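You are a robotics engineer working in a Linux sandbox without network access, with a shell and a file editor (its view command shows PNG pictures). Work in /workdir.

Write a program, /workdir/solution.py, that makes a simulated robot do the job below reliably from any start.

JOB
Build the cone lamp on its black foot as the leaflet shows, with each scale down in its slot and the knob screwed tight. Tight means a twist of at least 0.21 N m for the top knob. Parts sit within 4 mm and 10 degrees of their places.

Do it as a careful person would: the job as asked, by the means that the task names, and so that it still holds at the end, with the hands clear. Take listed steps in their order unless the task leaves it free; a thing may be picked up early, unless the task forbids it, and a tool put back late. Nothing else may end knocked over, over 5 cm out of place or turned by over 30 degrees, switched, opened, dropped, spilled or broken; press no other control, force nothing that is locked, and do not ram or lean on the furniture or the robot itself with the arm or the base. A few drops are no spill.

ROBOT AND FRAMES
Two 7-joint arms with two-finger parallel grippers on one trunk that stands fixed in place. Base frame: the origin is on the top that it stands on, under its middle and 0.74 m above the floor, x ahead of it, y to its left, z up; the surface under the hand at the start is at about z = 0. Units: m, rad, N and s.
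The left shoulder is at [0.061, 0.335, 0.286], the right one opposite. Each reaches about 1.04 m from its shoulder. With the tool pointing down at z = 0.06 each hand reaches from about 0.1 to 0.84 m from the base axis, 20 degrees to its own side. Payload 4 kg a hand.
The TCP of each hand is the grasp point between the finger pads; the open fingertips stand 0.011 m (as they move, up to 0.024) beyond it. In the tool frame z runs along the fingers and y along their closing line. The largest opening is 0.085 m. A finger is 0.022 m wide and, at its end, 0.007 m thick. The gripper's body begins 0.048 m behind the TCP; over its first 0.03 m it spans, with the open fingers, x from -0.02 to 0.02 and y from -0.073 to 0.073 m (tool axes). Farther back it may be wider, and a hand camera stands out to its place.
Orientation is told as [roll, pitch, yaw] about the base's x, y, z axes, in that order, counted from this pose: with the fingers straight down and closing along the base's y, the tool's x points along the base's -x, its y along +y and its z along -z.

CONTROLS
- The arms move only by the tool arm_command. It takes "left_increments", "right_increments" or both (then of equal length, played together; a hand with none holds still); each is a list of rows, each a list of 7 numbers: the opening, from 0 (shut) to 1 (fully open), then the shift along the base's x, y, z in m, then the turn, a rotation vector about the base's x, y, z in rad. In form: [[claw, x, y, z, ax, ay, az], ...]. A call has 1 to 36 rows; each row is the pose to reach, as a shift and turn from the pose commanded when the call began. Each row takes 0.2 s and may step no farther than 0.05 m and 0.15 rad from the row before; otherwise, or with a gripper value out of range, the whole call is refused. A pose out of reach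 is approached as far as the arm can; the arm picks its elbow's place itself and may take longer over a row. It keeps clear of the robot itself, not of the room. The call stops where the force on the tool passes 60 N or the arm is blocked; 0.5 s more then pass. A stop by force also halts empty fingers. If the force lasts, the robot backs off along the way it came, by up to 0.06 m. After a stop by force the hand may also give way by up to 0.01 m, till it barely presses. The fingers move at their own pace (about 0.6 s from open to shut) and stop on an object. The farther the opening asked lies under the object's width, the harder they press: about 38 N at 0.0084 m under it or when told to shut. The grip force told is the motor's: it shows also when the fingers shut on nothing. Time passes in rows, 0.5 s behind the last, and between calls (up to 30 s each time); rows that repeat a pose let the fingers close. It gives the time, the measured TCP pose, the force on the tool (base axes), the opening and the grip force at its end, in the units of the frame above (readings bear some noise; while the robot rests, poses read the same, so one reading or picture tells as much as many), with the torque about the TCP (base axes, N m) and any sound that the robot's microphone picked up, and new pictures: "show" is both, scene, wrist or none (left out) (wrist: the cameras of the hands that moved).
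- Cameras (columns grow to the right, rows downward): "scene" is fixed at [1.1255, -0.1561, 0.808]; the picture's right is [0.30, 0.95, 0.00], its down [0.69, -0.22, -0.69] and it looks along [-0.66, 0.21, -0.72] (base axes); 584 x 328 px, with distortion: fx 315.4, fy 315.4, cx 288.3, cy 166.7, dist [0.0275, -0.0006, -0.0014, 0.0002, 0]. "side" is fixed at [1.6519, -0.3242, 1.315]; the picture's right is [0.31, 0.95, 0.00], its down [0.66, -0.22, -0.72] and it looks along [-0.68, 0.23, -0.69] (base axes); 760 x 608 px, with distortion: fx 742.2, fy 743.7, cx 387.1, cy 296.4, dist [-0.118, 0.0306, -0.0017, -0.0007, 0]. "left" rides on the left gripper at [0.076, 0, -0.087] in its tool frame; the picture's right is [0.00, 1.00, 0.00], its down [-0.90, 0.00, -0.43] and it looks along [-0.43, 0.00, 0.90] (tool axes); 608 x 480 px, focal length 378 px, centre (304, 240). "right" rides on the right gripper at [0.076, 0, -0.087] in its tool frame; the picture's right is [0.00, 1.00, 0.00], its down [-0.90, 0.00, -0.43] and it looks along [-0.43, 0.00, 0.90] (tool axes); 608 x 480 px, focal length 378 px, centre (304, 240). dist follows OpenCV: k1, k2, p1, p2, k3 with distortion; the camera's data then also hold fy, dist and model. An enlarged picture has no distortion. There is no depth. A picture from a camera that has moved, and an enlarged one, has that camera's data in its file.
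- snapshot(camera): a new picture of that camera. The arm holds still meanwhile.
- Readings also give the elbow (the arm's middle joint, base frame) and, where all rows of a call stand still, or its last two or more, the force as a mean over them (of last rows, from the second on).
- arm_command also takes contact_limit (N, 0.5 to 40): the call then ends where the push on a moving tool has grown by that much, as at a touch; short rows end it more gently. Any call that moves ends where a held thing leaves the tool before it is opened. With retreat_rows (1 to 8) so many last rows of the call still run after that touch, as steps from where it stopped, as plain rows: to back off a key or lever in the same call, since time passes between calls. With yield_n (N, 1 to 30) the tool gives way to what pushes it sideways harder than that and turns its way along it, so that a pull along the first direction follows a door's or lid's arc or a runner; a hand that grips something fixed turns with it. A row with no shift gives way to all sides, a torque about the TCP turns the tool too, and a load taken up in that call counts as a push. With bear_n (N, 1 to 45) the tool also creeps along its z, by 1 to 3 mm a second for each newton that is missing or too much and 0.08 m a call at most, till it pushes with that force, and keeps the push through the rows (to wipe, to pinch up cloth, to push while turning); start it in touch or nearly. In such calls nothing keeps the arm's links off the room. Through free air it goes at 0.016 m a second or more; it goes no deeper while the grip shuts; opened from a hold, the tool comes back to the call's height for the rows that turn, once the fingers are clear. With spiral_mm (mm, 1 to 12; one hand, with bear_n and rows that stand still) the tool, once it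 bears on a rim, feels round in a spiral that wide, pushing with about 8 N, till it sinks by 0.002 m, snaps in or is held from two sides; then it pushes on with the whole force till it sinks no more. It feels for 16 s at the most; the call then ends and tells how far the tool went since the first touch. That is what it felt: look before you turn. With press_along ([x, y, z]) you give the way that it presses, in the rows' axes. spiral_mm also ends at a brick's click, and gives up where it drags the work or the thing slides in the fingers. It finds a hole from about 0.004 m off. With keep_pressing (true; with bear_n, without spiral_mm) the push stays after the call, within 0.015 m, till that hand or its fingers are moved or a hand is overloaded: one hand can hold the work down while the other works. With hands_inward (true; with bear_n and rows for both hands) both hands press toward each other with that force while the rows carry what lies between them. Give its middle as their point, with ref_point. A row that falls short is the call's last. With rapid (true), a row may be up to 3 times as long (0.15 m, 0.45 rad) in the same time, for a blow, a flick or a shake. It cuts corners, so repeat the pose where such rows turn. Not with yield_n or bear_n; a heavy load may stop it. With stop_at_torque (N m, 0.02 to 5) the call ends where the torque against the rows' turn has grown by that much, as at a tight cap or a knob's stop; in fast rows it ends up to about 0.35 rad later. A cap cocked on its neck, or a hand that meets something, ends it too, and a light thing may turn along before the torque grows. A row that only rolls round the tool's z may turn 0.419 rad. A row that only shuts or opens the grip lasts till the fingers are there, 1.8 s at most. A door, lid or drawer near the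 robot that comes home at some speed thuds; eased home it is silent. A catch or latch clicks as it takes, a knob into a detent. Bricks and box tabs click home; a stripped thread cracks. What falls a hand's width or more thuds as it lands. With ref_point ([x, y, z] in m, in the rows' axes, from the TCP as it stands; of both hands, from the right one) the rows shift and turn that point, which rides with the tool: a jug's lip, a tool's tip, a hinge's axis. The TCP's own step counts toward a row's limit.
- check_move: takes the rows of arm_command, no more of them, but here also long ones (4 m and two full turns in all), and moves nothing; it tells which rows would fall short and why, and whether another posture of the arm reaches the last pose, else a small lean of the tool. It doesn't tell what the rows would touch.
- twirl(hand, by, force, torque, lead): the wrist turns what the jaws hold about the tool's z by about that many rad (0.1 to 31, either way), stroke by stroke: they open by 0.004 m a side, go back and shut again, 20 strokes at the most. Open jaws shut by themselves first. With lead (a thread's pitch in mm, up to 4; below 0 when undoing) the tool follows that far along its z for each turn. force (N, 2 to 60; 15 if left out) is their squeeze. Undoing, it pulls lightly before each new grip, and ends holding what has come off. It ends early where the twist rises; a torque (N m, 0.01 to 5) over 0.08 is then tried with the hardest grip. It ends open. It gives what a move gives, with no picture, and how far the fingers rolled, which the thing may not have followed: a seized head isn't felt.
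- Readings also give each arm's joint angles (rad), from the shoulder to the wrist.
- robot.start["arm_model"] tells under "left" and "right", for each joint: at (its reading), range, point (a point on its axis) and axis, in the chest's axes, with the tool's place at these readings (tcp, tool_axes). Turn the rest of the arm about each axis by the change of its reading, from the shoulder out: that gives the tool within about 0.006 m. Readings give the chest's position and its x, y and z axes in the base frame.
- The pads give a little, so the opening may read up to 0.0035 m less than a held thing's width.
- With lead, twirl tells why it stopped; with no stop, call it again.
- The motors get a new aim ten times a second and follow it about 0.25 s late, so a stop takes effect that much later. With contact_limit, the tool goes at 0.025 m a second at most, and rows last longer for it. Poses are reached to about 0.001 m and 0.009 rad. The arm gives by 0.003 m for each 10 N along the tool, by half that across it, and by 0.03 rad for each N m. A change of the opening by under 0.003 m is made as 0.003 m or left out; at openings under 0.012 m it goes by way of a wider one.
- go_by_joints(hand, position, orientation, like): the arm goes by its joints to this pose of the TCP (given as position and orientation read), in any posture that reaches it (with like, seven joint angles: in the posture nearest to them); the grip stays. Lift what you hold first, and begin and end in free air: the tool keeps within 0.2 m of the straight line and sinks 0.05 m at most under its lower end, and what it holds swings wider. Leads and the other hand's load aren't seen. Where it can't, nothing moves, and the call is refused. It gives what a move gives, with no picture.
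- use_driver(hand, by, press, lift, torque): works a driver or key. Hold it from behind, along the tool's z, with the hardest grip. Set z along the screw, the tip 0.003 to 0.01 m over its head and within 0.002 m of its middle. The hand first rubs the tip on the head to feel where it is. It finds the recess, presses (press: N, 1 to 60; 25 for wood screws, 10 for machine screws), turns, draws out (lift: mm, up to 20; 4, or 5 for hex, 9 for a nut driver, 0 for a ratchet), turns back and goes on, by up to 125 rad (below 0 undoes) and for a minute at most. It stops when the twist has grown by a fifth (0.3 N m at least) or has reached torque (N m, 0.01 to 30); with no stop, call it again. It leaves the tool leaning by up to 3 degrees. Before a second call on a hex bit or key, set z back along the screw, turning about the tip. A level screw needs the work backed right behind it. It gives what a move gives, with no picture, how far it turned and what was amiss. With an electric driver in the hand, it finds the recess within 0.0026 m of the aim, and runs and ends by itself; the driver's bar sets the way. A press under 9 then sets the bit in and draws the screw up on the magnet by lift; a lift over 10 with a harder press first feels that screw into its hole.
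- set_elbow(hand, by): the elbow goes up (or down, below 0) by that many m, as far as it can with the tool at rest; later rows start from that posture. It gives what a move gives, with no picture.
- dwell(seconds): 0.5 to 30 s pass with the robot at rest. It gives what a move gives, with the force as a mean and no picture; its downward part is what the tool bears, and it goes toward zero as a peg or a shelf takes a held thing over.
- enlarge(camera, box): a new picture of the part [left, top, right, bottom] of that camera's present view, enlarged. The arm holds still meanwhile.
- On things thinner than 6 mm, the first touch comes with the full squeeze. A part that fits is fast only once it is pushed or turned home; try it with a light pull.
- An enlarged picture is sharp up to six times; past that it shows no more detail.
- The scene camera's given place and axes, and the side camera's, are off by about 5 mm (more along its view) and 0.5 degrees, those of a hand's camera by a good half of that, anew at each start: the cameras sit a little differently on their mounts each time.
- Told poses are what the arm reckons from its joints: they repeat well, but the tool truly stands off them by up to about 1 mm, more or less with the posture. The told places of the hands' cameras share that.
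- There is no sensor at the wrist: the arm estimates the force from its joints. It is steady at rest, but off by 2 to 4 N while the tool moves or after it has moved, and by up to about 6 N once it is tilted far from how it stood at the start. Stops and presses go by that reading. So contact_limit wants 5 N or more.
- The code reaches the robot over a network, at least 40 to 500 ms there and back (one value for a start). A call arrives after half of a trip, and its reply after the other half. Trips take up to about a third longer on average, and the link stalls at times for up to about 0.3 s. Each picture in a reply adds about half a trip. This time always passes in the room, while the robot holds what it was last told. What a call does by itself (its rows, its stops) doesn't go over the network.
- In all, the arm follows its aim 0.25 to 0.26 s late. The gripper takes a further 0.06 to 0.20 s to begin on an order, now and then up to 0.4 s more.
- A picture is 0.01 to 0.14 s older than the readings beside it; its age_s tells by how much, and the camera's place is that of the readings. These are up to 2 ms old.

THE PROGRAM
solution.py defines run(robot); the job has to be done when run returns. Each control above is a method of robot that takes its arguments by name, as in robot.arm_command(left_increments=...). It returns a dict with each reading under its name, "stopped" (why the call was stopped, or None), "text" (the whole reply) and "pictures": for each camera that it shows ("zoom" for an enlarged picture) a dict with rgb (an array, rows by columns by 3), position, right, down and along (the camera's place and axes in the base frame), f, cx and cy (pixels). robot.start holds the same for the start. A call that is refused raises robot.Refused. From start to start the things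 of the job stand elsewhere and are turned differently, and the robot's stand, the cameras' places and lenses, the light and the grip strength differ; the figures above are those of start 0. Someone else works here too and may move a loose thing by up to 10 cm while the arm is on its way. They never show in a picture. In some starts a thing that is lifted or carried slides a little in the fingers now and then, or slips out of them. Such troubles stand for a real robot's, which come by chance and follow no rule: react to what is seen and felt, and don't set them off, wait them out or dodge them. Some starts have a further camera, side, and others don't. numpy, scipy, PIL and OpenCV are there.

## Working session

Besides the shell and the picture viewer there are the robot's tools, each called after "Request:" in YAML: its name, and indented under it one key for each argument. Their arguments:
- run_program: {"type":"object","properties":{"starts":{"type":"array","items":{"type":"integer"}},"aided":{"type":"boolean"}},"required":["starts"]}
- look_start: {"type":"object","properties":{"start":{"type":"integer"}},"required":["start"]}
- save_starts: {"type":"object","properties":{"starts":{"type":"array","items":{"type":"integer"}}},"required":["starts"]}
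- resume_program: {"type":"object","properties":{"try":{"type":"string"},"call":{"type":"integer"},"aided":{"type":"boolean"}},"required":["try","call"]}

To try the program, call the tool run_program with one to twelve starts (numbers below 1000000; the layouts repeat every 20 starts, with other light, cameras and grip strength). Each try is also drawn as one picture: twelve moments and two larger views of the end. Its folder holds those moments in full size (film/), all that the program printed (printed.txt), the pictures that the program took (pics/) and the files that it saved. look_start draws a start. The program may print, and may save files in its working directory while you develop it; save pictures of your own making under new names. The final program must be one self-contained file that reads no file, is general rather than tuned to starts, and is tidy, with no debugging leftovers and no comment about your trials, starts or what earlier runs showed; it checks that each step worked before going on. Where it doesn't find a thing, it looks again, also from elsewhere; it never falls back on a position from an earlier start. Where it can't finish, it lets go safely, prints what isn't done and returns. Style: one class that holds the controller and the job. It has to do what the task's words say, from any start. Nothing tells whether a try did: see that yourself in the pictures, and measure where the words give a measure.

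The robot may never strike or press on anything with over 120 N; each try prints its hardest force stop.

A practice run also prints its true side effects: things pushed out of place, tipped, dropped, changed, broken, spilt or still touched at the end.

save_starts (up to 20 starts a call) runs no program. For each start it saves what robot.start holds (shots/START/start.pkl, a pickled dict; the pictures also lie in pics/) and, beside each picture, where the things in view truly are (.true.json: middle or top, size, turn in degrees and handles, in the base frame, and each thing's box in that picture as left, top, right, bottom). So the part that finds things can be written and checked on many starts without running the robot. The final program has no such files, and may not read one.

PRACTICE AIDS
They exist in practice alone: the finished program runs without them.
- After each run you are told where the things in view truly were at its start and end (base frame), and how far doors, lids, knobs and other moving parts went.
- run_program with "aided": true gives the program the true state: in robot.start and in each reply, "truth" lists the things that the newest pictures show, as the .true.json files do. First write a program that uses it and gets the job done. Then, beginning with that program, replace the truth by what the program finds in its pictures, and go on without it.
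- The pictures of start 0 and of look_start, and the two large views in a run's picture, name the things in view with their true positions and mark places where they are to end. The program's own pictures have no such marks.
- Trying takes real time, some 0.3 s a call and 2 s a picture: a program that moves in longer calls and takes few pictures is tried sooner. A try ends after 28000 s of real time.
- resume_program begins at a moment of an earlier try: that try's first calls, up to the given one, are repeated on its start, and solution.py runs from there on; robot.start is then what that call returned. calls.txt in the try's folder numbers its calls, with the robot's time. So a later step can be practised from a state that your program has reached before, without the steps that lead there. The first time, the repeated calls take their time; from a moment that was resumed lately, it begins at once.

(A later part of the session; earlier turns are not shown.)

```bash
cd /workdir && cat src/e_job.py
```

```text
# ---------------------------------------------------------------- the controller and the job

WIDEST, PLAY, SAFE_HEIGHT = 85 * MM, 11 * MM, 0.25
OVERVIEWS = [(0, 0.33, 0.22, 170), (0, 0.56, 0.05, 140), (1, 0.66, -0.16, -170)]
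SECOND_VIEWS = [(1, 0.47, -0.15, -135), (0, 0.42, 0.12, 135), (0, 0.62, 0.2, 180), (1, 0.68, 0.0, -150)]
POST_VIEWS = [(135, -25, 0.52), (50, -25, 0.42), (135, -30, 0.39), (215, -30, 0.39), (270, -15, 0.39)]
MISSES = [(0, 0), (0, 0), (1.3, 0), (-1.3, 0), (0, 1.3), (0, -1.3)]
TOO_COSTLY, TWIST = 40, 0.35
RESTING = (0.01, 0.01, 0.005, 0.07, 0.07, 0.2)


class Lamp:
    """The controller and the job. A step that fails raises RuntimeError."""

    def __init__(self, robot):
        self.robot, self.readings = robot, dict(robot.start)
        self.hands = [Record(name=name, side=side, shoulder=np.array([0.0605, side * 0.3354, 0.2857]),
                             mount=pose(), opening=WIDEST, load=None, hold=None, grips=None)
                      for name, side in zip(HANDS, (1, -1))]
        for hand in self.hands:
            hand.aim, hand.trust = self.tcp(hand), 1
        self.things, self.kit, self.chance = [], pose(), np.random.default_rng(0)

    # ------------------------------------------------------------ moving

    def call(self, control, **arguments):
        reply = getattr(self.robot, control)(**arguments)
        self.readings.update(reply)
        for hand in self.hands:
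            if hand.load:
                hand.load.T = self.tcp(hand) @ hand.hold
        return reply

    def tcp(self, hand):
        T = pose(*self.readings[f"{hand.name}_position"])
        T[:3, :3] = Rotation.from_euler("xyz", self.readings[f"{hand.name}_orientation"]).as_matrix()
        return T @ tool()

    def width(self, hand):
        return self.readings[f"{hand.name}_opening"]

    def joints(self, hand):
        return self.readings[f"{hand.name}_joint angles"]

    def move(self, hand, poses, **options):
        """Plays poses and tells whether they ran to their end.

        Rows count from the commanded pose, which no reading tells: it is tracked here, and drawn
        toward the readings after moves through free air.
        """
        poses = np.concatenate([line(a, b, 0.041, 0.125) for a, b in zip([hand.aim, *poses], poses)])
        for chunk in np.array_split(poses, len(poses) // (37 if options else 17) + 1):
            turns = Rotation.from_matrix(chunk[:, :3, :3] @ hand.aim[:3, :3].T).as_rotvec()
            rows = np.c_[np.full(len(chunk), hand.opening / WIDEST), chunk[:, :3, 3] - hand.aim[:3, 3], turns]
            reply = self.call("arm_command", **{f"{hand.name}_increments": rows.tolist()}, **options)
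            miss = twist(inv(chunk[-1]) @ self.tcp(hand))
            if hand.load and ("left the tool" in (reply["stopped"] or "")
                              or self.width(hand) < hand.grips.width - 6 * MM):
                self.lose(hand)
            if reply["stopped"] or "bear_n" in options or norm(miss[:3]) > 8 * MM:
                hand.aim, hand.trust = self.tcp(hand), 1
                return False
            hand.trust = min(hand.trust + (not options), 8)
            hand.aim = chunk[-1] @ pose(*(miss * (not options) / hand.trust))
        return True

    def lose(self, hand):
        """Notes that the load has slipped out, and where it has most likely come to rest."""
        part, hand.load, hand.aim, hand.trust = hand.load, None, self.tcp(hand), 1
        below = [home for home in (part.origin, part.target) if home and norm((home.T - part.T)[:2, 3]) < 0.02]
        part.T = below[0].T if below else pose(z=MAT_TOP - carry(part.T, part.shape.cloud)[:, 2].min()) @ part.T
        part.seat = self.foot if below and below[0].seat is self.foot else None
        raise RuntimeError(f"the {part.shape.name} slipped out of the fingers")

    def feel(self, hand, goal, limit=8, step=4 * MM):
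        """Goes straight to a pose unless something is touched on the way."""
        start, trust, way = hand.aim, hand.trust, goal[:3, 3] - hand.aim[:3, 3]
        arrived = self.move(hand, line(start, goal, step, 0.03), contact_limit=limit)
        if not arrived and "row's line" in (self.readings["stopped"] or ""):
            part = (hand.aim[:3, 3] - start[:3, 3]) @ way / max(way @ way, 1e-9)
            hand.aim, hand.trust = between(start, goal, part), trust
        return arrived

    def glide(self, hand, goal):
        """Goes slowly and straight to a pose nearby."""
        if not self.move(hand, line(hand.aim, goal, 0.012, 0.05)):
            raise RuntimeError(f"the {hand.name} hand was stopped on its way")

    def set_fingers(self, hand, opening):
        hand.opening, aim, trust = float(np.clip(opening, 0, WIDEST)), hand.aim, hand.trust
        if self.move(hand, np.array([aim, aim])):
            hand.aim, hand.trust = aim, trust

    def travel(self, hand, goal, opening=None):
        """Goes to a pose through free air: straight if it is near, else over everything."""
        for other in self.hands:
            if other is not hand or (not hand.load and abs(self.joints(hand)[2]) > 0.8):
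                self.park(other)
        self.go(hand, goal, opening)

    def park(self, hand):
        """Takes a hand out of the way, and sets its elbow upright if that has swung aside."""
        home = pose(0.42, hand.side * 0.42, 0.4) @ tool(hand.side * 170 * DEG)
        if norm(home[:3, 3] - hand.aim[:3, 3]) > 0.03:
            self.go(hand, home)
        if abs(self.joints(hand)[2]) > 0.4:
            with contextlib.suppress(self.robot.Refused):
                self.call("go_by_joints", hand=hand.name, position=list(self.readings[f"{hand.name}_position"]),
                          orientation=list(self.readings[f"{hand.name}_orientation"]), like=ELBOW_UP)
                hand.aim, hand.trust = self.tcp(hand), 1

    def go(self, hand, goal, opening=None):
        start, tree = hand.aim, self.obstacles(hand.load)
        opening = hand.opening if opening is None else opening
        balls = [self.balls(hand, width) for width in (hand.opening, opening)]
        direct = np.concatenate([[start], line(start, goal, 0.015, 0.06)])
        efforts = self.effort(hand, direct, np.vstack(balls), tree)
        if len(direct) < 9 and efforts.max() <= min(efforts[[0, -1]].max(), 4) + 0.5:
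            legs = [(direct[1:], opening)]
        else:
            first, last = (self.risen(hand, T, b, tree) for T, b in zip((start, goal), balls))
            legs = [(line(start, first, 0.03), hand.opening),
                    (np.concatenate([sweep(hand.shoulder, first, last), line(last, goal, 0.025)]), opening)]
        for poses, hand.opening in legs:
            if not self.move(hand, poses):
                raise RuntimeError(f"the {hand.name} hand was stopped on its way")

    def risen(self, hand, T, balls, tree):
        """The pose over T in which the hand and its load pass over everything."""
        outward = unit(np.r_[T[:2, 3] - hand.shoulder[:2], 0])
        choices = []
        for angle, shift in itertools.product((0, 10, -10, 20, 30, 40), (0, -0.05, 0.05)):
            top = pose(*(T[:3, 3] + shift * outward), *(np.cross(outward, (0, 0, 1)) * angle * DEG))
            top[:3, :3] = top[:3, :3] @ T[:3, :3]
            top[2, 3] += max(SAFE_HEIGHT - (carry(top, balls[:, :3])[:, 2] - balls[:, 3]).min(), 0)
            efforts = self.effort(hand, line(T, top, 0.015, 0.06), balls, tree)
            choices.append((np.minimum(efforts, 100).sum() / 3 + abs(angle) / 20 + abs(shift) * 10, top))
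        return min(choices, key=lambda choice: choice[0])[1]

    # ------------------------------------------------------------ room

    def floor(self, points):
        on_mat = (np.abs(carry(inv(self.kit), points)[..., :2]) < (0.42, 0.172)).all(-1)
        return MAT_TOP * on_mat

    def obstacles(self, without=None, scene=None):
        clouds = [carry(thing.T, thing.shape.cloud) for thing in scene or self.things if thing is not without]
        return cKDTree(np.concatenate([np.zeros((1, 3)), *clouds]), balanced_tree=False, compact_nodes=False)

    @staticmethod
    def balls(hand, opening):
        if not hand.load:
            return hand_balls(opening)
        points = carry(hand.hold, thinned(hand.load.shape.cloud, 8 * MM))
        return np.vstack([hand_balls(hand.grips.width), np.c_[points, np.tile([0, 6 * MM], (len(points), 1))]])

    def effort(self, hand, tools, balls, tree):
        """For each tool pose, a cost for straining the arm and for coming close to things."""
        cost = strain(hand.shoulder, tools)
        tools = tools[np.isfinite(cost)]
        centres = np.concatenate([carry(tools, balls[:, :3]), arm_points(hand.shoulder, tools)], 1)
        balls = np.vstack([balls, ARM_BALLS])
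        gaps = centres[..., 2] - self.floor(centres)
        for size in np.unique(balls[:, 3] + balls[:, 4]):
            alike = balls[:, 3] + balls[:, 4] == size
            gaps[:, alike] = np.minimum(gaps[:, alike], tree.query(centres[:, alike], distance_upper_bound=size)[0])
        cost[np.isfinite(cost)] += crowding(gaps - balls[:, 3], balls[:, 4])
        return cost

    def plans(self, part, goals, rise, grips=None, scene=None):
        """For each goal, the cheapest way to take a part and bring it down there from rise above."""
        grips = grips or part.shape.grips
        grasps, balls = part.T @ grips.tools, hand_balls(grips.width + PLAY)
        everything, others, there = self.obstacles(None, scene), self.obstacles(part, scene), self.obstacles(part)
        lifts = [(0, 0, 0.045)]
        if not part.seat:
            lifts += [-0.075 * unit(grasps[:, :3, 2] * (1, 1, 0)) + (0, 0, 0.012),
                      0.06 * unit((0, 0, 0.2) - grasps[:, :3, 2]), 0.055 * unit(part.T[:3, 2] + (0, 0, 1.2))]
        lifts = [np.broadcast_to(lift, (len(grasps), 3)) for lift in lifts]
        stages = [(k / 9, 0) for k in range(10)] + [(1, k * 0.01) for k in range(1, 7)]
        ways = np.array([[k * lift + (0, 0, up) for k, up in stages] for lift in lifts])
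        load = carry(part.T, thinned(part.shape.cloud, 8 * MM))
        gaps = others.query(load + ways[:, 2:, :, None], distance_upper_bound=5 * MM)[0].min((1, 3))
        scraping = np.where(gaps < 2.5 * MM, 20, gaps < 5 * MM) * (not part.seat) + np.sign(range(len(lifts)))[:, None]
        best = [Record(cost=np.inf) for _ in goals]
        for hand in self.hands:
            taking = self.effort(hand, pose(*np.moveaxis(ways[:, :10:3], -1, 0)) @ grasps, balls, everything).max(1)
            taking += scraping + grips.costs + 0.1 * np.abs(posture(hand.shoulder, grasps)[:, 0])
            fit = np.argsort(taking.min(0))[:50]
            tools = pose(z=np.array([0, 0.5, 1]) * rise)[:, None, None] @ goals[:, None] @ grips.tools[fit]
            totals = self.effort(hand, tools, balls, there).max(0) + taking.min(0)[fit]
            totals += 0.1 * np.abs(posture(hand.shoulder, tools[0])[..., 3:] - (0, 1.2, 0)).sum(-1)
            for k, row in enumerate(totals):
                grip = fit[row.argmin()]
                if row.min() < best[k].cost:
                    best[k] = Record(cost=row.min(), hand=hand, grips=grips, grip=grips.tools[grip], index=k,
                                     lift=lifts[taking[:, grip].argmin()][grip])
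        return best

    def plan(self, *arguments, **options):
        return min(self.plans(*arguments, **options), key=lambda plan: plan.cost)

    def free_places(self, part):
        """Upright poses on the mat, well away from everything and from the shade to come."""
        spots = self.kit @ spread(x=(0.22, 0.02), y=(0.12, 0.02))
        crowd = cKDTree(self.obstacles(part, [*self.things, Record(shape=SHADE, T=self.foot.T)]).data[::3, :2])
        far = np.min([length(spots[:, :2, 3] - hand.shoulder[:2]) for hand in self.hands], 0)
        worth = np.minimum(crowd.query(spots[:, :2, 3])[0], 0.12) - 0.5 * np.maximum(far - 0.58, 0)
        best = spots[np.argsort(-worth)[:3], None] @ pose(z=MAT_TOP, rz=np.arange(12) * 30 * DEG)
        return best.reshape(-1, 4, 4)

    # ------------------------------------------------------------ looking

    def look(self, hand, *things, margin=12 * MM):
        """A picture from a hand's camera: all of it, or enlarged round some things."""
        if things:
            eye = Record(T=self.tcp(hand) @ CAMERA @ hand.mount, f=378.0, centre=np.array([304, 240]))
            pixels = project(eye, np.concatenate([carry(thing.T, thing.shape.cloud) for thing in things]))
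            border = margin * resolution(eye, things[0].T)
            low = np.clip(pixels.min(0) - border, 0, (508, 400))
            high = np.clip(pixels.max(0) + border, low + (100, 80), (608, 480))
            picture = self.call("enlarge", camera=hand.name, box=[int(v) for v in (*low, *high)])["pictures"]["zoom"]
        else:
            picture = self.call("snapshot", camera=hand.name)["pictures"][hand.name]
        told = pose(*picture["position"])
        told[:3, :3] = Rotation.from_matrix(np.c_[picture["right"], picture["down"], picture["along"]]).as_matrix()
        return Record(rgb=picture["rgb"], hand=hand, told=told, T=told @ hand.mount, f=picture["f"], slopes={},
                      centre=np.array([picture["cx"], picture["cy"]]) - 0.5,
                      root=cv2.GaussianBlur(np.sqrt(picture["rgb"].astype(np.float32) + 8), (0, 0), 0.8),
                      fingers=carry(self.tcp(hand), finger_faces(self.width(hand))))

    def station(self, hand, x, y, z, yaw, tilt=-25):
        """Puts a hand's camera at a place; with this tilt it looks straight down."""
        T = tool(yaw * DEG, tilt * DEG)
        self.travel(hand, pose(*((x, y, z) - (T @ CAMERA)[:3, 3])) @ T, WIDEST)

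    def overviews(self, stations):
        views = []
        for index, x, y, yaw in stations:
            self.station(self.hands[index], x, y, 0.52, yaw)
            views.append(self.look(self.hands[index]))
        return views

    def screens(self, *without):
        return faces_of(self.others(*without))

    def others(self, *without):
        return [thing for thing in self.things if not any(thing is w for w in without)]

    def add(self, shape, T, seat=None):
        self.things.append(Record(shape=shape, T=T, seat=seat, origin=None, target=None,
                                  slots=np.array(getattr(shape, "slots", []))))
        return self.things[-1]

    def seated_on(self, base):
        return [thing for thing in self.things if thing.seat is base]

    def shift(self, base, change):
        """Notes that a thing has moved, and all that sits on it."""
        base.T = change @ base.T
        for thing in self.seated_on(base):
            self.shift(thing, change)

    def calibrate(self, hand):
        """Looks down the post from several sides, to find it and how the camera sits on the hand."""
        views = []
        for yaw, tilt, height in POST_VIEWS:
            self.station(hand, *self.foot.T[:2, 3], height, hand.side * yaw, tilt)
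< truncated lines 271-636 >
...LY and hasattr(part.shape, "makeshifts"):
            self.set_down(self.hand_over(part), places)
        else:
            self.set_down(self.take(part, places, 0.03).hand, places)

    def drag(self, ring, places, limit):
        """Hooks a ring by a slot and draws it to where it is easier to take; tells whether there is such a way."""
        start, others, choices = ring.T, self.obstacles(ring), []
        load, holes = carry(start, thinned(ring.shape.cloud, 8 * MM)), (start @ ring.slots)[:, :3, 3]
        for yaw in np.arange(18) * 20 * DEG:
            way = pose(rz=yaw)[:3, 0]
            if others.query(load + np.outer((0.02, 0.035, 0.05), way)[:, None])[0].min() > 4 * MM:
                ring.T = pose(*(0.05 * way)) @ start
                onward = self.plan(ring, places, 0.03).cost
                shifts = np.outer(way, (0, 0, 0.025, 0.05, 0.05)) + np.outer((0, 0, 0.02), (1, 0, 0, 0, 1))
                paths = pose(*shifts)[:, None] @ hooks(holes[(holes - start[:3, 3]) @ way > 0], yaw)
                for hand in self.hands:
                    costs = onward + self.effort(hand, paths, hand_balls(0), others).max(0)
                    choices.append(Record(cost=costs.min(), hand=hand, path=paths[:, costs.argmin()], way=0.05 * way))
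        ring.T, best = start, min(choices, key=lambda choice: choice.cost, default=Record(cost=np.inf))
        if best.cost > limit:
            return False
        hand = best.hand
        self.travel(hand, best.path[0], 0)
        if self.inspect(hand, ring):
            hooked = pose(*(ring.T - start)[:2, 3], -0.01) @ best.path[1]
            self.glide(hand, pose(z=0.02) @ hooked)
            if not self.feel(hand, hooked, 7, 2 * MM):
                self.glide(hand, pose(z=-1.5 * MM) @ hand.aim)
                self.glide(hand, pose(*best.way) @ hand.aim)
                ring.T = pose(*best.way) @ ring.T
            self.glide(hand, pose(z=0.02) @ hand.aim)
        return True

    def makeshift(self, part):
        """The kind of makeshift by which a part is best taken, with the room for the other hand in its costs."""
        grips, kinds = part.shape.passing_grips, []
        for kind in part.shape.makeshifts:
            room = np.min([clash(kind.tools, kind.width + PLAY, T, grips.width + PLAY) for T in grips.tools], 0)
            kinds.append(Record(tools=kind.tools, width=kind.width, costs=kind.costs + room))
        return min(kinds, key=lambda kind: self.plan(part, part.T[None], 0.03, kind).cost)

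    def meeting(self, giver, taker):
        """The giver's pose and the taker's grip with which the load passes best from hand to hand."""
        grips, tree = giver.load.shape.passing_grips, self.obstacles(giver.load)
        poses = pose(0.42, 0, 0.42) @ any_way(self.chance, 4000)
        giving, taking = poses[:, None] @ inv(giver.hold), poses[:, None] @ grips.tools
        costs = grips.costs + clash(grips.tools, grips.width + PLAY, inv(giver.hold), giver.grips.width + PLAY)
        for hand, tools, width in ((giver, giving, giver.grips.width), (taker, taking, grips.width)):
            costs = costs + self.effort(hand, tools, hand_balls(width), tree)
            costs += strain(hand.shoulder, tools @ pose(z=-0.11)) + 4 * tools[..., 1:3, 2] @ (hand.side, 0.5)
        if costs.min() > TOO_COSTLY:
            raise RuntimeError(f"the hands can't pass the {giver.load.shape.name} to each other")
        best, grip = np.unravel_index(costs.argmin(), costs.shape)
        return giving[best, 0], grips.tools[grip]

    def hand_over(self, part):
        """Takes a part by a makeshift and passes it to the other hand, which it gives."""
        plan = self.take(part, part.T[None], 0.03, self.makeshift(part))
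        giver, taker = sorted(self.hands, key=lambda hand: hand is not plan.hand)
        giving, grip = self.meeting(giver, taker)
        self.travel(giver, giving)
        with contextlib.suppress(RuntimeError):
            self.measure_hold(giver, self.look(giver, part))
        grips, origin = part.shape.passing_grips, part.origin
        for distance in (0.11, 0.045):
            lift = pose(*(-distance * (part.T @ grip)[:3, 2]))
            self.go(taker, lift @ part.T @ grip, grips.width + PLAY)
            if not self.inspect(taker, part):
                raise RuntimeError(f"the {part.shape.name} doesn't show in the fingers")
            giver.hold = inv(self.tcp(giver)) @ part.T
        if not self.grasp(taker, part, grips, grip, lift):
            raise RuntimeError(f"the {part.shape.name} could not be handed over")
        giver.load, part.origin = None, origin
        self.set_fingers(giver, giver.grips.width + PLAY)
        self.glide(giver, giver.aim @ pose(z=-0.11))
        return taker

    def recover(self):
        """Empties the hands."""
        for hand in self.hands:
            with contextlib.suppress(RuntimeError):
                if hand.load:
                    self.stow(hand)
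            if hand.load:
                self.lay_down(hand)

    def attempt(self, step, *arguments):
        """Runs a step, and begins it anew where it went wrong."""
        for tries_left in reversed(range(8)):
            try:
                self.recover()
                return step(*arguments)
            except (RuntimeError, self.robot.Refused) as trouble:
                if not tries_left:
                    raise
                print(f"Trying again: {trouble}.")

    # ------------------------------------------------------------ the steps of the leaflet

    def make_reachable(self, part, goals, rise, limit=TOO_COSTLY, scene=None):
        for bound in (limit, limit, limit, TOO_COSTLY, TOO_COSTLY):
            if self.plan(part, goals, rise, scene=scene).cost < bound:
                return
            self.set_aside(part)

    def thread(self, part):
        """Puts the sleeve or a ring on the post, down to what is there already."""
        height = FOOT_TOP + sum(below.shape.height for below in self.seated_on(self.foot) if below is not part)
        places = pose(z=height, rz=np.arange(30, 390, 60 if part.shape.fold else 15) * DEG)
        if part.shape is SLEEVE:
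            places = np.concatenate([places, places @ pose(z=SLEEVE.height, rx=np.pi)])
        if part.shape.fold == 3:  # the leaflet has one small scale pointing to its reader's right
            places = places[np.cos(3 * heading(inv(self.kit) @ self.foot.T @ places)) < 0.1]
        if part.seat is not self.foot:
            rise = POST_TOP + 0.014 - height
            self.make_reachable(part, self.foot.T @ places, rise)
            plan = self.take(part, self.foot.T @ places, rise)
            self.put(plan.hand, self.foot, places[plan.index], HEX_TOP - height, rise)
        part.T = pose(*self.foot.T[:2, 3], height, rz=heading(part.T))
        self.things.sort(key=lambda thing: thing is part)
        hand = self.nearest_hand(part)
        self.set_fingers(hand, WIDEST)
        if not self.check_lamp(hand, turn=0.1 * bool(part.shape.fold)):
            part.seat = None
            raise RuntimeError(f"the {part.shape.name} doesn't show on the post")

    def nearest_hand(self, thing):
        return min(self.hands, key=lambda hand: norm((hand.aim - thing.T)[:3, 3]))

    def clear_round_foot(self):
        """Moves the loose parts to which the scales would bar the way."""
        goals = self.foot.T @ pose(z=POST_TOP, rz=np.arange(12) * 30 * DEG)
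        later = [thing for thing in self.things if thing is not self.sleeve and thing is not self.rings[0]]
        for part in (*self.rings[1:], self.knob):
            self.make_reachable(part, goals, 0.01, 5, [*later, Record(shape=SHADE, T=self.foot.T)])

    def insert_scale(self, ring, scales):
        """Brings the next scale to a slot of its ring; one that can't go there is put into a better place first."""
        waiting, slots = [scale for scale in scales if scale.seat is not ring], self.vacant(ring)
        for scale in waiting:
            if not scale.seat:
                return self.retrieve(scale)
        if not waiting:
            return
        costs = np.minimum([[plan.cost for plan in self.plans(scale, ring.T @ slots, 0.02)] for scale in waiting], 100)
        k, slot = min(zip(*linear_sum_assignment(costs)), key=lambda pair: costs[pair])
        scale = waiting[k]
        if costs[k, slot] > TOO_COSTLY:
            return self.move_up(scale, ring.T @ slots[slot])
        hand = self.take(scale, ring.T @ slots[[slot]], 0.02).hand
        self.put(hand, ring, slots[slot], TAB, 0.02)
        self.set_fingers(hand, WIDEST)
        if not self.confirm(scale, self.check_lamp(hand, scale, turn=0.08) or self.look(hand, scale)):
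            raise RuntimeError(f"a {scale.shape.name} doesn't sit in its slot")

    def move_up(self, scale, goal):
        """Puts a scale into a rack's slot from which it can be brought to its goal."""
        homes = [(base, slot) for base, slot in self.homes(scale) if not base.seat]
        if not homes:
            raise RuntimeError(f"there is no way to bring the {scale.shape.name} to its place")
        places = np.array([rack.T @ slot for rack, slot in homes])
        onward = [self.plan(Record(shape=scale.shape, T=T, seat=scale.seat), goal[None], 0.02).cost for T in places]
        best = np.argmin(np.add(onward, [plan.cost for plan in self.plans(scale, places, 0.02)]))
        self.put(self.take(scale, places[[best]], 0.02).hand, *homes[best], TAB, 0.02)

    def retrieve(self, scale):
        """Finds a fallen scale and puts it into a vacant slot; where its head is out of reach it changes hands."""
        self.hunt(scale)
        if not scale.seat:
            goals, grips = np.array([base.T @ slot for base, slot in self.homes(scale)]), scale.shape.steep_grips
            by_head = self.plan(scale, goals, 0.02, grips).cost < TOO_COSTLY
            self.stow(self.take(scale, goals, 0.02, grips).hand if by_head else self.hand_over(scale))

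    def confirm(self, scale, view):
        """Tells whether a scale shows down in its slot; if it doesn't, it counts as loose."""
        slot = scale.seat.T @ scale.seat.slots[self.slot_of(scale)]
        fit = refine(scale.shape, slot, [view], (0.001, 0.001, 0.003, 0.03, 0.05, 0.03), 2 * MM, self.screens(scale))
        scale.T = fit.T
        if merit(fit) < 0.3 or not self.sits(fit.T, slot):
            scale.seat = None
        return bool(scale.seat)

    def review(self, ring):
        """Looks at a full ring from above, and tells whether all its scales sit in their slots."""
        hand, scales = self.nearest_hand(ring), self.seated_on(ring)
        self.station(hand, *ring.T[:2, 3], 0.42, hand.side * 135)
        if not self.check_lamp(hand, turn=0.08):
            self.follow(ring)
        view = self.look(hand, *scales)
        return all([self.confirm(scale, view) for scale in scales])

    def fill(self, tier):
        """Brings scales to a ring until all its slots are seen to hold one."""
        ring, scales = self.rings[tier], self.scales[tier]
        for _ in range(3 * len(scales) + 3):
            if len(self.vacant(ring)):
                self.attempt(self.insert_scale, ring, scales)
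            elif self.attempt(self.review, ring):
                return
        raise RuntimeError(f"not all {scales[0].shape.name}s sit in their slots")

    def set_knob(self):
        """Slips the knob over the stud, down to where the thread begins."""
        places, rise = pose(z=THREAD_TOP, rz=np.arange(16) * 22.5 * DEG), POST_TOP + 0.014 - THREAD_TOP
        self.make_reachable(self.knob, self.foot.T @ places, rise)
        plan = self.take(self.knob, self.foot.T @ places, rise)
        hand = plan.hand
        for _ in range(4):
            final = self.hover(hand, self.foot, places[plan.index], rise) @ inv(hand.hold)
            self.glide(hand, pose(z=rise - 0.011) @ final)
            self.feel(hand, pose(z=-2 * MM) @ final, 7, 2 * MM)
            if self.knob.T[2, 3] > THREAD_TOP + 3 * MM:
                self.move(hand, np.array([hand.aim] * 3), bear_n=8, spiral_mm=3, press_along=[0, 0, -1])
            if self.knob.T[2, 3] < THREAD_TOP + 3 * MM:
                return self.release(hand, self.foot)
            self.feel(hand, pose(z=rise) @ final, 30)
        raise RuntimeError("the knob doesn't go over the stud")

    def tighten_knob(self):
        """Turns the knob down until it is seen on its seat and has taken the twist."""
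        grips, tight = KNOB.turning_grips, False
        for _ in range(8):
            self.knob.T = pose(*self.knob.T[:3, 3], rz=heading(self.knob.T))
            plan = self.plan(self.knob, self.knob.T[None], 0.03, grips)
            hand, grip = plan.hand, pose(rz=heading(self.knob.T)) @ plan.grip
            self.travel(hand, pose(z=0.03) @ self.knob.T @ plan.grip, grips.width + PLAY)
            if not self.inspect(hand, self.knob):
                self.follow(self.foot)
                continue
            if tight and self.knob.T[2, 3] < HEX_TOP + 2 * MM:
                return
            self.glide(hand, pose(*self.knob.T[:3, 3]) @ grip)
            reply = self.call("twirl", hand=hand.name, by=25, torque=TWIST, lead=1)
            tight = "torque asked for" in (reply["stopped"] or "")
            hand.aim, hand.trust, hand.opening = self.tcp(hand), 1, max(self.width(hand), grips.width + PLAY)
            self.knob.T[2, 3] = max(hand.aim[2, 3] - grip[2, 3], HEX_TOP)
            self.glide(hand, pose(z=0.03) @ hand.aim @ pose(rz=-0.2 * hand.side * self.joints(hand)[6]))
        raise RuntimeError("the knob is not tight")

    def build(self):
        """Does the job; where it can't go on, it lets go and tells what is left."""
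        steps = [("finding the parts", partial(self.attempt, self.survey)),
                 ("making room", partial(self.attempt, self.clear_round_foot)),
                 ("the sleeve", lambda: self.attempt(self.thread, self.sleeve))]
        for tier, (plate, kind) in enumerate(zip(RINGS, SCALES)):
            steps += [(f"the {plate.name}", lambda tier=tier: self.attempt(self.thread, self.rings[tier])),
                      (f"the {kind.name}s", partial(self.fill, tier))]
        steps += [("the knob", partial(self.attempt, self.set_knob)),
                  ("tightening the knob", partial(self.attempt, self.tighten_knob))]
        try:
            while steps:
                steps[0][1]()
                steps.pop(0)
            print("The lamp is built and the knob is tight.")
        except (RuntimeError, self.robot.Refused) as trouble:
            print(f"Stopping: {trouble}. Not done: {', '.join(name for name, _ in steps)}.")
        self.withdraw()

    def withdraw(self):
        """Leaves both hands empty and clear of everything."""
        for step in (self.recover, *(partial(self.park, hand) for hand in self.hands)):
            with contextlib.suppress(RuntimeError, self.robot.Refused):
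                step()
```

```bash
cd /workdir && sed -n 268,640p src/e_job.py
```

```text
        views = []
        for yaw, tilt, height in POST_VIEWS:
            self.station(hand, *self.foot.T[:2, 3], height, hand.side * yaw, tilt)
            views.append(self.look(hand, self.foot))
        post, unknowns = self.foot.T, np.zeros(10)
        for reach, turn in ((0.012, 30 * DEG), (0.002, 0)):
            sightings = []
            for view, (shape, height, step) in itertools.product(views, ((FOOT_RIM, 0.0245, 1.5 * MM),
                                                                         (POST_TIP, HEX_TOP, 0.4 * MM))):
                view.T, tip = view.told @ hand.mount, shape is POST_TIP
                guesses = post @ spread(x=(reach, step), y=(reach, step), rz=(turn * tip, 10 * DEG))
                fit = locate(shape, post, [view], guesses, (0.01, 0.01, 0.01, 1e-4, 1e-4, 0.1 if tip else 1e-4), step)
                if fit.share > 0.4:
                    sightings.append(Record(seen=inv(view.T) @ fit.T @ pose(z=height), told=view.told, height=height,
                                            tip=tip, yaw=heading(inv(self.foot.T) @ fit.T)))
            if min(sum(s.tip == tip for s in sightings) for tip in (True, False)) < 3:
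                raise RuntimeError("the post doesn't show clearly")
            unknowns[9] = np.angle(sum(np.exp(6j * s.yaw) for s in sightings if s.tip)) / 6
            unknowns = least_squares(self.post_errors, unknowns, x_scale=1e-3, loss="soft_l1", args=(sightings,)).x
            hand.mount, post = pose(*unknowns[:6]), self.foot.T @ pose(*unknowns[6:9], rz=unknowns[9])
        self.foot.T = pose(*post[:2, 3], rz=heading(post))

    def post_errors(self, unknowns, sightings):
        mount, post = pose(*unknowns[:6]), self.foot.T @ pose(*unknowns[6:9], rz=unknowns[9])
        errors = [*(unknowns[:3] / (4 * MM)), *(unknowns[3:6] / 0.007), unknowns[8] / (0.3 * MM)]
        for s in sightings:
            due = inv(s.told @ mount) @ post @ pose(z=s.height)
            a, b = due[:3, 3], s.seen[:3, 3]
            errors += [*((unit(a) - unit(b)) * norm(a) / (0.2 * MM)),
                       wrap(6 * heading(inv(s.seen) @ due)) / 0.024 if s.tip else (norm(a) - norm(b)) / (0.5 * MM)]
        return errors

    def find(self, shape, views, level, give):
        """Searches the views for a shape, and new ones from elsewhere if they don't show it."""
        for stations in ([], SECOND_VIEWS[:2], SECOND_VIEWS[2:]):
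            views += self.overviews(stations)
            fit = detect(shape, views, level, give, self.screens())
            if merit(fit) > (0.52 if hasattr(shape, "grips") else 0.4):
                break
        if merit(fit) < 0.4:
            raise RuntimeError(f"the {shape.name} was not found")
        return fit.T

    def survey(self):
        """Finds the foot, the racks with their scales, and the loose parts."""
        self.things = []
        for hand in self.hands:
            self.park(hand)
        views = self.overviews(OVERVIEWS)
        rim = self.find(FOOT_RIM, views, MAT_TOP, (0.01, 0.01, 1e-3, 1e-4, 1e-4, 1e-4))
        self.foot = self.add(FOOT, pose(*rim[:2, 3]))
        for hand in self.hands[::-1]:
            self.calibrate(hand)
            self.station(hand, *self.foot.T[:2, 3], 0.52, hand.side * 135)
            views.append(self.look(hand))
        for view in views:
            view.T = view.told @ view.hand.mount
        self.racks, self.scales, give = [], [], (0.01, 0.01, 1e-3, 0.003, 0.003, 0.1)
        for shape, kind in zip(RACKS, SCALES):
            T = self.find(shape, views, RACK_TOP, give)
            T = max((refine(shape, T @ pose(y=y), views, give, 4 * MM, self.screens()) for y in (0, -0.1, 0.1)),
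                    key=merit).T
            self.racks.append(self.add(shape.board, pose(*T[:2, 3], RACK_TOP, rz=heading(T))))
            self.scales.append([self.add(kind, self.racks[-1].T @ slot, self.racks[-1]) for slot in shape.slots])
        along = unit(self.racks[0].T[:3, 3] - self.racks[1].T[:3, 3])
        self.kit = pose(*(self.racks[0].T[:2, 3] + self.racks[1].T[:2, 3]) / 2, rz=np.arctan2(along[1], along[0]))
        for fixture in (LEAFLET, PEG):
            self.add(fixture, self.kit)
        *self.rings, self.sleeve, self.knob = (self.add(shape, self.find(shape, views, MAT_TOP / 2, RESTING))
                                               for shape in (*RINGS, SLEEVE, KNOB))

    def inspect(self, hand, part):
        """Looks closely at a part, and tells whether it is about where it should be."""
        views, screens = [self.look(hand, part)], self.screens(part)
        if part.seat:
            fit = locate(part.shape, part.T, views, part.T @ spread(x=(4 * MM, MM), y=(4 * MM, MM)),
                         (0.003, 0.003, 0.0007, 0.02, 0.04, 0.03), MM, screens)
        else:
            guesses = spread(x=(6 * MM, 1.5 * MM), y=(6 * MM, 1.5 * MM), z=(6 * MM, 3 * MM)) @ part.T
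            fit = locate(part.shape, part.T, views, guesses, RESTING, 1.5 * MM, screens)
        if merit(fit) < 0.35:
            return False
        part.T = fit.T
        self.measure_turn(part, views[0])
        if part.seat and hasattr(part.seat.shape, "kind") and lean(fit.T) < 2 * DEG:
            slot = inv(part.seat.T) @ fit.T
            part.seat.slots[self.slot_of(part)] = pose(*slot[:2, 3], rz=heading(slot))
        return True

    def measure_turn(self, part, view):
        """Finds by a ring's slots whether it has turned about its own axis."""
        if len(part.slots):
            give, screens = (0.002, 0.002, 0.001, 0.01, 0.01, 0.02), self.screens(part)
            kept = refine(part.shape, part.T, [view], give, MM, screens)
            turned = locate(part.shape, part.T, [view], part.T @ spread(rz=(np.pi / len(part.slots), 0.02)), give,
                            1.5 * MM, screens)
            if turned.share > kept.share + 0.06:
                part.T = turned.T

    @staticmethod
    def slot_of(scale):
        return length((scale.seat.T @ scale.seat.slots - scale.T)[:, :3, 3]).argmin()

    def look_down(self, thing, height):
        """A whole picture from over a thing, taken with a free hand."""
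        hand = min(self.hands, key=lambda hand: bool(hand.load) + norm(thing.T[:2, 3] - hand.shoulder[:2]))
        x, y = thing.T[:2, 3] - hand.shoulder[:2]
        spot = hand.shoulder[:2] + unit(np.array([x, y])) * np.clip(np.hypot(x, y), 0.33, 0.65)
        self.station(hand, *spot, height, np.arctan2(-y, -x) / DEG)
        return self.look(hand)

    def look_round(self, point):
        """Whole pictures of a point from four sides, as slanted as a hand can reach."""
        views, tree = [], self.obstacles()
        tilt, aside, distance = np.array(list(itertools.product((10, 0, -10, -20), (0.2, -0.2, 0.6), (0.4, 0.32)))).T
        for yaw in heading(self.kit) + np.arange(4) * np.pi / 2:
            eyes = tool(yaw + aside, tilt * DEG) @ CAMERA
            eyes[:, :3, 3] = point - distance[:, None] * eyes[:, :3, 2]
            tools, liking = eyes @ inv(CAMERA), tilt / 8 - 3 * np.abs(aside) + 10 * distance
            costs = np.array([self.effort(hand, tools, hand_balls(WIDEST), tree) - liking for hand in self.hands])
            index, best = np.unravel_index(costs.argmin(), costs.shape)
            if costs.min() < TOO_COSTLY:
                self.travel(self.hands[index], tools[best], WIDEST)
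                views.append(self.look(self.hands[index]))
        return views

    def search(self, part):
        """Finds a part that is not where it was: on the thing that it sat on, at rest on the table, or fallen."""
        if part.seat and self.follow(part.seat):
            return
        part.seat = None
        fit = self.resting(part, [self.look_down(part, 0.42)]) if part.shape.rests else NO_FIT
        if merit(fit) > 0.58:
            part.T = fit.T
        else:
            self.hunt(part)

    def resting(self, part, views):
        return detect(part.shape, views, MAT_TOP / 2, RESTING, self.screens(part))

    def hunt(self, part):
        """Finds a part that may lie any way; a scale that has fallen into a slot sits there."""
        perches = [part.T, *(home.T for home in (part.origin, part.target) if home)]
        views, best = self.look_round(np.r_[part.T[:2, 3], 0.06]), NO_FIT
        for reach, stations in ((0.06, []), (0.06, []), (0.12, OVERVIEWS), (0.2, SECOND_VIEWS)):
            views += self.overviews(stations)
            fallen = tumbled(part.shape, views, perches, reach, self.others(part), self.chance)
            best = max(best, fallen, self.resting(part, views), key=weight)
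            if weight(best) > 0.44:
                break
        if weight(best) < 0.3:
            raise RuntimeError(f"the {part.shape.name} was not found")
        part.T = best.T
        for base, slot in self.homes(part):
            if self.sits(part.T, base.T @ slot):
                part.T, part.seat = base.T @ slot, base

    @staticmethod
    def sits(T, place, distance=3 * MM, angle=6 * DEG):
        error = twist(inv(place) @ T)
        return norm(error[:3]) < distance and norm(error[3:]) < angle

    def follow(self, stand):
        """Finds the foot or a rack anew, with all that sits on it, and tells whether it has moved."""
        while stand.seat:
            stand = stand.seat
        members = [stand, *self.seated_on(stand)]
        members += [scale for member in members[1:] for scale in self.seated_on(member)]
        whole = join(*(moved(inv(stand.T) @ member.T, member.shape) for member in members), name=stand.shape.name)
        guesses = stand.T @ spread(x=(0.11, 5 * MM), y=(0.11, 5 * MM), rz=(0.5, 0.05))
        fit = locate(whole, stand.T, [self.look_down(stand, 0.52)], guesses, (0.01, 0.01, 1e-4, 1e-4, 1e-4, 0.05),
                     4 * MM, self.screens(*members))
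        if merit(fit) < 0.35:
            raise RuntimeError(f"the {stand.shape.name} was not found")
        change = inv(stand.T) @ fit.T
        self.shift(stand, fit.T @ inv(stand.T))
        return norm(change[:2, 3]) + 0.1 * abs(heading(change)) > 3 * MM

    def check_lamp(self, hand, *things, turn=0.0):
        """Finds the lamp's axis by its topmost part, and that part's yaw if it may have turned."""
        top = [self.foot, *self.seated_on(self.foot)][-1]
        view, scales = self.look(hand, top, *things, margin=8 * MM), self.seated_on(top)
        if hasattr(top.shape, "slots"):
            heads = (moved(top.slots[self.slot_of(scale)], HEAD) for scale in scales)
            shape = join(top.shape, *heads, name=top.shape.name)
        else:
            tip = moved(inv(top.T) @ self.foot.T, POST_TIP)
            shape = join(FOOT_RIM if top is self.foot else top.shape, tip, name=top.shape.name)
        guesses = top.T @ spread(x=(3 * MM, MM), y=(3 * MM, MM), rz=(turn, 0.02))
        fit = locate(shape, top.T, [view], guesses, (0.002, 0.002, 0.0004, 0.002, 0.002, turn / 2 + 0.004), MM,
                     self.screens(top))
        if merit(fit) < 0.18:
            return None
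        self.shift(self.foot, pose(*(fit.T - top.T)[:2, 3]))
        self.shift(top, pose(*fit.T[:3, 3], rz=heading(fit.T)) @ inv(top.T) if top.seat else pose())
        return view

    def measure_hold(self, hand, view):
        """Finds how the load sits in the fingers now."""
        part, tcp = hand.load, self.tcp(hand)
        pads = pose(z=fingertip(hand.grips.width) - 6 * MM)
        shape, T, screens = moved(inv(pads) @ hand.hold, part.shape), tcp @ pads, self.screens(part)
        fit = refine(shape, T, [view], (0.0005, 0.0007, 0.0005, 0.01, 0.02, 0.01), 1.5 * MM, screens)
        sunk = pose(z=np.array([0, -8, -16]) * MM)[:, None] @ T
        for swing in (0.3, 1.1):
            guesses = (sunk @ spread(x=(6 * MM, MM), z=(6 * MM, 2 * MM), ry=(swing, 0.03))).reshape(-1, 4, 4)
            slid = locate(shape, T, [view], guesses, (0.003, 0.001, 0.003, 0.02, 0.1, 0.02), MM, screens)
            fit = slid if slid.share > fit.share + 0.12 else fit
            if merit(fit) > 0.35:
                break
        if merit(fit) < 0.3:
            raise RuntimeError(f"the {part.shape.name} doesn't show in the fingers")
        part.T = fit.T @ inv(pads) @ hand.hold
        self.measure_turn(part, view)
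        hand.hold = inv(tcp) @ part.T

    # ------------------------------------------------------------ handling

    def take(self, part, goals, rise, grips=None):
        """Picks a part up in a way that suits one of the goals, and gives that plan."""
        for looks in range(6):
            plan = self.plan(part, goals, rise, grips)
            if plan.cost > TOO_COSTLY:
                if not looks:
                    self.search(part)
                raise RuntimeError(f"there is no way to bring the {part.shape.name} to its place")
            hand, lift, expected = plan.hand, pose(*plan.lift), part.T
            self.travel(hand, lift @ part.T @ plan.grip, plan.grips.width + PLAY)
            if not self.inspect(hand, part):
                self.search(part)
            elif self.sits(part.T, expected, 8 * MM, 9 * DEG):
                if self.grasp(hand, part, plan.grips, plan.grip, lift):
                    self.feel(hand, pose(*(0.27 * plan.lift)) @ hand.aim, 30)
                    self.glide(hand, lift @ part.origin.T @ plan.grip)
                    return plan
        raise RuntimeError(f"the {part.shape.name} could not be taken")

    def grasp(self, hand, part, grips, grip, lift):
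        """Goes in and shuts the fingers; draws back if the part is not between them."""
        goal = part.T @ grip
        self.glide(hand, lift @ goal)
        self.feel(hand, goal)
        if norm(self.tcp(hand)[:3, 3] - goal[:3, 3]) < 4 * MM:
            self.set_fingers(hand, grips.width - 10 * MM)
            if -4.5 * MM < self.width(hand) - grips.width < 2 * MM:
                hand.load, hand.hold, hand.grips = part, inv(self.tcp(hand)) @ part.T, grips
                part.origin, part.target, part.seat = Record(T=part.T, seat=part.seat), None, None
                return True
        self.set_fingers(hand, grips.width + PLAY)
        self.glide(hand, lift @ goal)
        return False

    def release(self, hand, seat):
        """Eases off, lets go and draws back."""
        self.feel(hand, pose(z=self.tcp(hand)[2, 3] - hand.aim[2, 3]) @ hand.aim, 30)
        hand.load.seat, hand.load = seat, None
        self.set_fingers(hand, hand.grips.width + PLAY)
        self.feel(hand, pose(z=15 * MM) @ hand.aim, 15)
        self.glide(hand, pose(z=0.035) @ hand.aim)

    def lower(self, hand, goal, entry):
        """Brings the load down through a mouth that it meets at entry above its goal.

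        Where it binds, the hand follows the way it is pushed aside. Tells whether it is home.
        """
        final, height = goal @ inv(hand.hold), entry
        self.glide(hand, pose(z=entry + 3 * MM) @ final)
        for depth, step in ((entry - 7 * MM, 1.5 * MM), (3 * MM, 4 * MM), (-2.5 * MM, 1.5 * MM)):
            stalls = 0
            while height > depth + 1.5 * MM:
                self.feel(hand, pose(z=depth) @ final, 9, step)
                before, height = height, hand.load.T[2, 3] - goal[2, 3]
                if height < max(depth, 0.5 * MM) + 1.8 * MM:
                    break
                stalls += height > before - 0.5 * MM
                if stalls > 2 or height > entry - 0.5 * MM:
                    return False
                final = pose(*(self.tcp(hand) - hand.aim)[:2, 3]) @ final
        return True

    def hover(self, hand, base, place, rise):
        """Holds the load over its place, with both freshly measured, and gives that place's pose."""
        for _ in range(3):
            over = pose(z=rise) @ base.T @ place @ inv(hand.hold)
            if base is self.foot:
                back, side = -unit(over[:3, 0] * (1, 1, 0)), over[:3, 1]
                over = min((pose(*(0.08 * (back + k * side))) @ over for k in (1, -1)),
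                           key=lambda T: strain(hand.shoulder, T))
            self.travel(hand, over)
            if base.seat or base is self.foot:
                view = self.check_lamp(hand, hand.load)
            else:
                view = self.look(hand, hand.load)
            if view:
                self.measure_hold(hand, self.look(hand, hand.load) if base is self.foot else view)
                tools = pose(z=np.array([0, rise])) @ base.T @ place @ inv(hand.hold)
                if self.effort(hand, tools, hand_balls(hand.grips.width), self.obstacles(hand.load)).max() > TOO_COSTLY:
                    raise RuntimeError(f"the {hand.load.shape.name} has slid too far in the fingers")
                self.glide(hand, tools[1])
                hand.load.target = Record(T=base.T @ place, seat=base)
                return base.T @ place
            self.follow(base)
        raise RuntimeError("the lamp doesn't show clearly")

    def put(self, hand, base, place, entry, rise):
        """Fits the load to a place on a thing and lets go; after a miss it looks again and aims aside."""
        part = hand.load
        for aside in MISSES:
            goal = self.hover(hand, base, place, rise)
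            if self.lower(hand, pose(*(goal[:3, :2] @ aside * MM)) @ goal, entry):
                self.release(hand, base)
                part.T = pose(z=part.T[2, 3] - goal[2, 3]) @ goal
                return
            self.feel(hand, pose(z=goal[2, 3] + rise - part.T[2, 3]) @ hand.aim, 30)
        raise RuntimeError(f"the {part.shape.name} doesn't go in")

    def ease(self, hand, goals):
        """For each goal, the cost of bringing the load down there as it is held, and of letting go."""
        tools = pose(z=np.array([0, 0.02]))[:, None] @ goals @ inv(hand.hold)
        return self.effort(hand, tools, hand_balls(hand.grips.width + PLAY), self.obstacles(hand.load)).max(0)

    def set_down(self, hand, places):
        """Stands the load on the table, in the best of some places."""
        costs = self.ease(hand, places)
        if costs.min() > TOO_COSTLY:
            return self.lay_down(hand)
        goal = places[costs.argmin()]
        self.travel(hand, pose(z=0.03) @ goal @ inv(hand.hold))
        self.measure_hold(hand, self.look(hand, hand.load))
        self.glide(hand, pose(z=0.012) @ goal @ inv(hand.hold))
        self.feel(hand, pose(z=-3 * MM) @ goal @ inv(hand.hold), 7, 1.5 * MM)
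        self.release(hand, None)

    def lay_down(self, hand):
        """Lowers the load on to a free piece of the mat however it is held, and lets go."""
        part = hand.load
        overs = pose(*(self.free_places(part)[::12] - part.T)[:, :2, 3].T) @ hand.aim
        overs[:, 2, 3] += MAT_TOP + 0.03 - carry(part.T, part.shape.cloud)[:, 2].min()
        overs = (pose(z=np.arange(6) * 0.03)[:, None] @ overs).reshape(-1, 4, 4)
        over = overs[np.argmin(self.ease(hand, overs @ hand.hold) + 100 * overs[:, 2, 3])]
        self.travel(hand, over)
        self.feel(hand, pose(z=-0.06) @ over)
        self.release(hand, None)

    def vacant(self, base):
        return np.delete(base.slots, [self.slot_of(scale) for scale in self.seated_on(base)], axis=0)

    def homes(self, part):
        """The vacant slots for a scale, in the racks and in its ring, each with the thing that has it."""
        rings = [ring for ring, kind in zip(self.rings, SCALES) if kind is part.shape]
        return [(base, slot) for base in (*self.racks, *rings) if rings for slot in self.vacant(base)]

    def stow(self, hand):
        """Frees a hand: a scale goes into a vacant slot, in a rack if it can, and anything else on to the table."""
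        part, homes = hand.load, self.homes(hand.load)
        if not homes:
            return self.set_down(hand, np.array([part.origin.T, *self.free_places(part)]))
        costs = self.ease(hand, np.array([base.T @ slot for base, slot in homes]))
        if costs.min() > TOO_COSTLY:
            return self.lay_down(hand)
        self.put(hand, *homes[np.argmin(costs + [8 * bool(base.seat) for base, _ in homes])], TAB, 0.02)

    def set_aside(self, part):
        """Stands a part upright on a free piece of the mat; one that is upside down changes hands."""
        places = self.free_places(part)
        cost = self.plan(part, places, 0.03).cost
        if cost > 10 and len(part.slots) and self.drag(part, places, min(cost, TOO_COSTLY)):
            self.search(part)
        elif cost > TOO_COSTLY and hasattr(part.shape, "makeshifts"):
            self.set_down(self.hand_over(part), places)
        else:
            self.set_down(self.take(part, places, 0.03).hand, places)
```

```bash
cd /workdir && cat x6.py; for n in 67 69 74; do echo "=== $n"; cat runs/037_start$n/printed.txt | tail -15; done; echo; echo == 70; cat runs/037_start70/printed.txt
```

```text
def inject(d, rng, share, heights=(.012,.22)):
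    plain_move=d.move; plain_grasp=d.grasp; d.due=None
    def grasp(hand,part,*a):
        part.drops=getattr(part,'drops',0)+1; first=part is d.knob and part.drops==1
        r=plain_grasp(hand,part,*a)
        d.due=hand.aim[2,3]+rng.uniform(*heights) if r and first and rng.random()<share else None
        d.z0=hand.aim[2,3]
        return r
    def move(hand,poses,**k):
        if hand.load and d.due and (poses[:,2,3]>d.due).any():
            i=np.argmax(poses[:,2,3]>d.due); d.due=None; plain_move(hand,poses[:i+1],**k)
            part=hand.load; log('DROP',part.shape.name,round((hand.aim[2,3]-d.z0)*1000),where(part.T)); hand.load=None
            hand.opening=0.016; plain_move(hand,np.array([hand.aim]*2)); hand.load=part; d.lose(hand)
        return plain_move(hand,poses,**k)
    d.__dict__['move']=move; d.__dict__['grasp']=grasp
def _save(self):
    class P(pickle.Pickler):
        def persistent_id(s, o): return next((i for i, x in enumerate(ALL) if o is x), None)
    with open(f'state{self.calls}.pkl', 'wb') as f: P(f).dump({k: v for k, v in self.__dict__.items() if k not in ('robot', 'readings', 'cpu', 'move', 'grasp')})
Dev.save=_save
def MAIN(d):
    global print
    print=lambda *a,**k: builtins.print(*a,**k) if 'file' in k else log('  SAY',*a)
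    d.attempt(d.survey); d.attempt(d.clear_round_foot)
    for part in (d.sleeve,*d.rings): d.attempt(d.thread,part)
    inject(d,np.random.default_rng(int(abs(d.knob.T[0,3])*1e6)),1,(.08,.21))
    def again():
        places=d.foot.T @ pose(z=THREAD_TOP, rz=np.arange(16) * 22.5 * DEG)
        d.make_reachable(d.knob, places, .03); hand=d.take(d.knob, places, .03).hand; d.park(hand); d.set_down(hand,d.free_places(d.knob))
    try:
        for k in range(3):
            d.knob.drops=0; log('ROUND',k); d.attempt(again if k<2 else d.set_knob)
        d.attempt(d.tighten_knob)
    except RuntimeError as e:
        log('GIVEUP',e); builtins.print('giveup',k,e)
    d.withdraw()
=== 67
giveup 0 there is no way to bring the knob to its place
=== 69
giveup 2 there is no way to bring the knob to its place
=== 74
giveup 0 there is no way to bring the knob to its place

== 70
```

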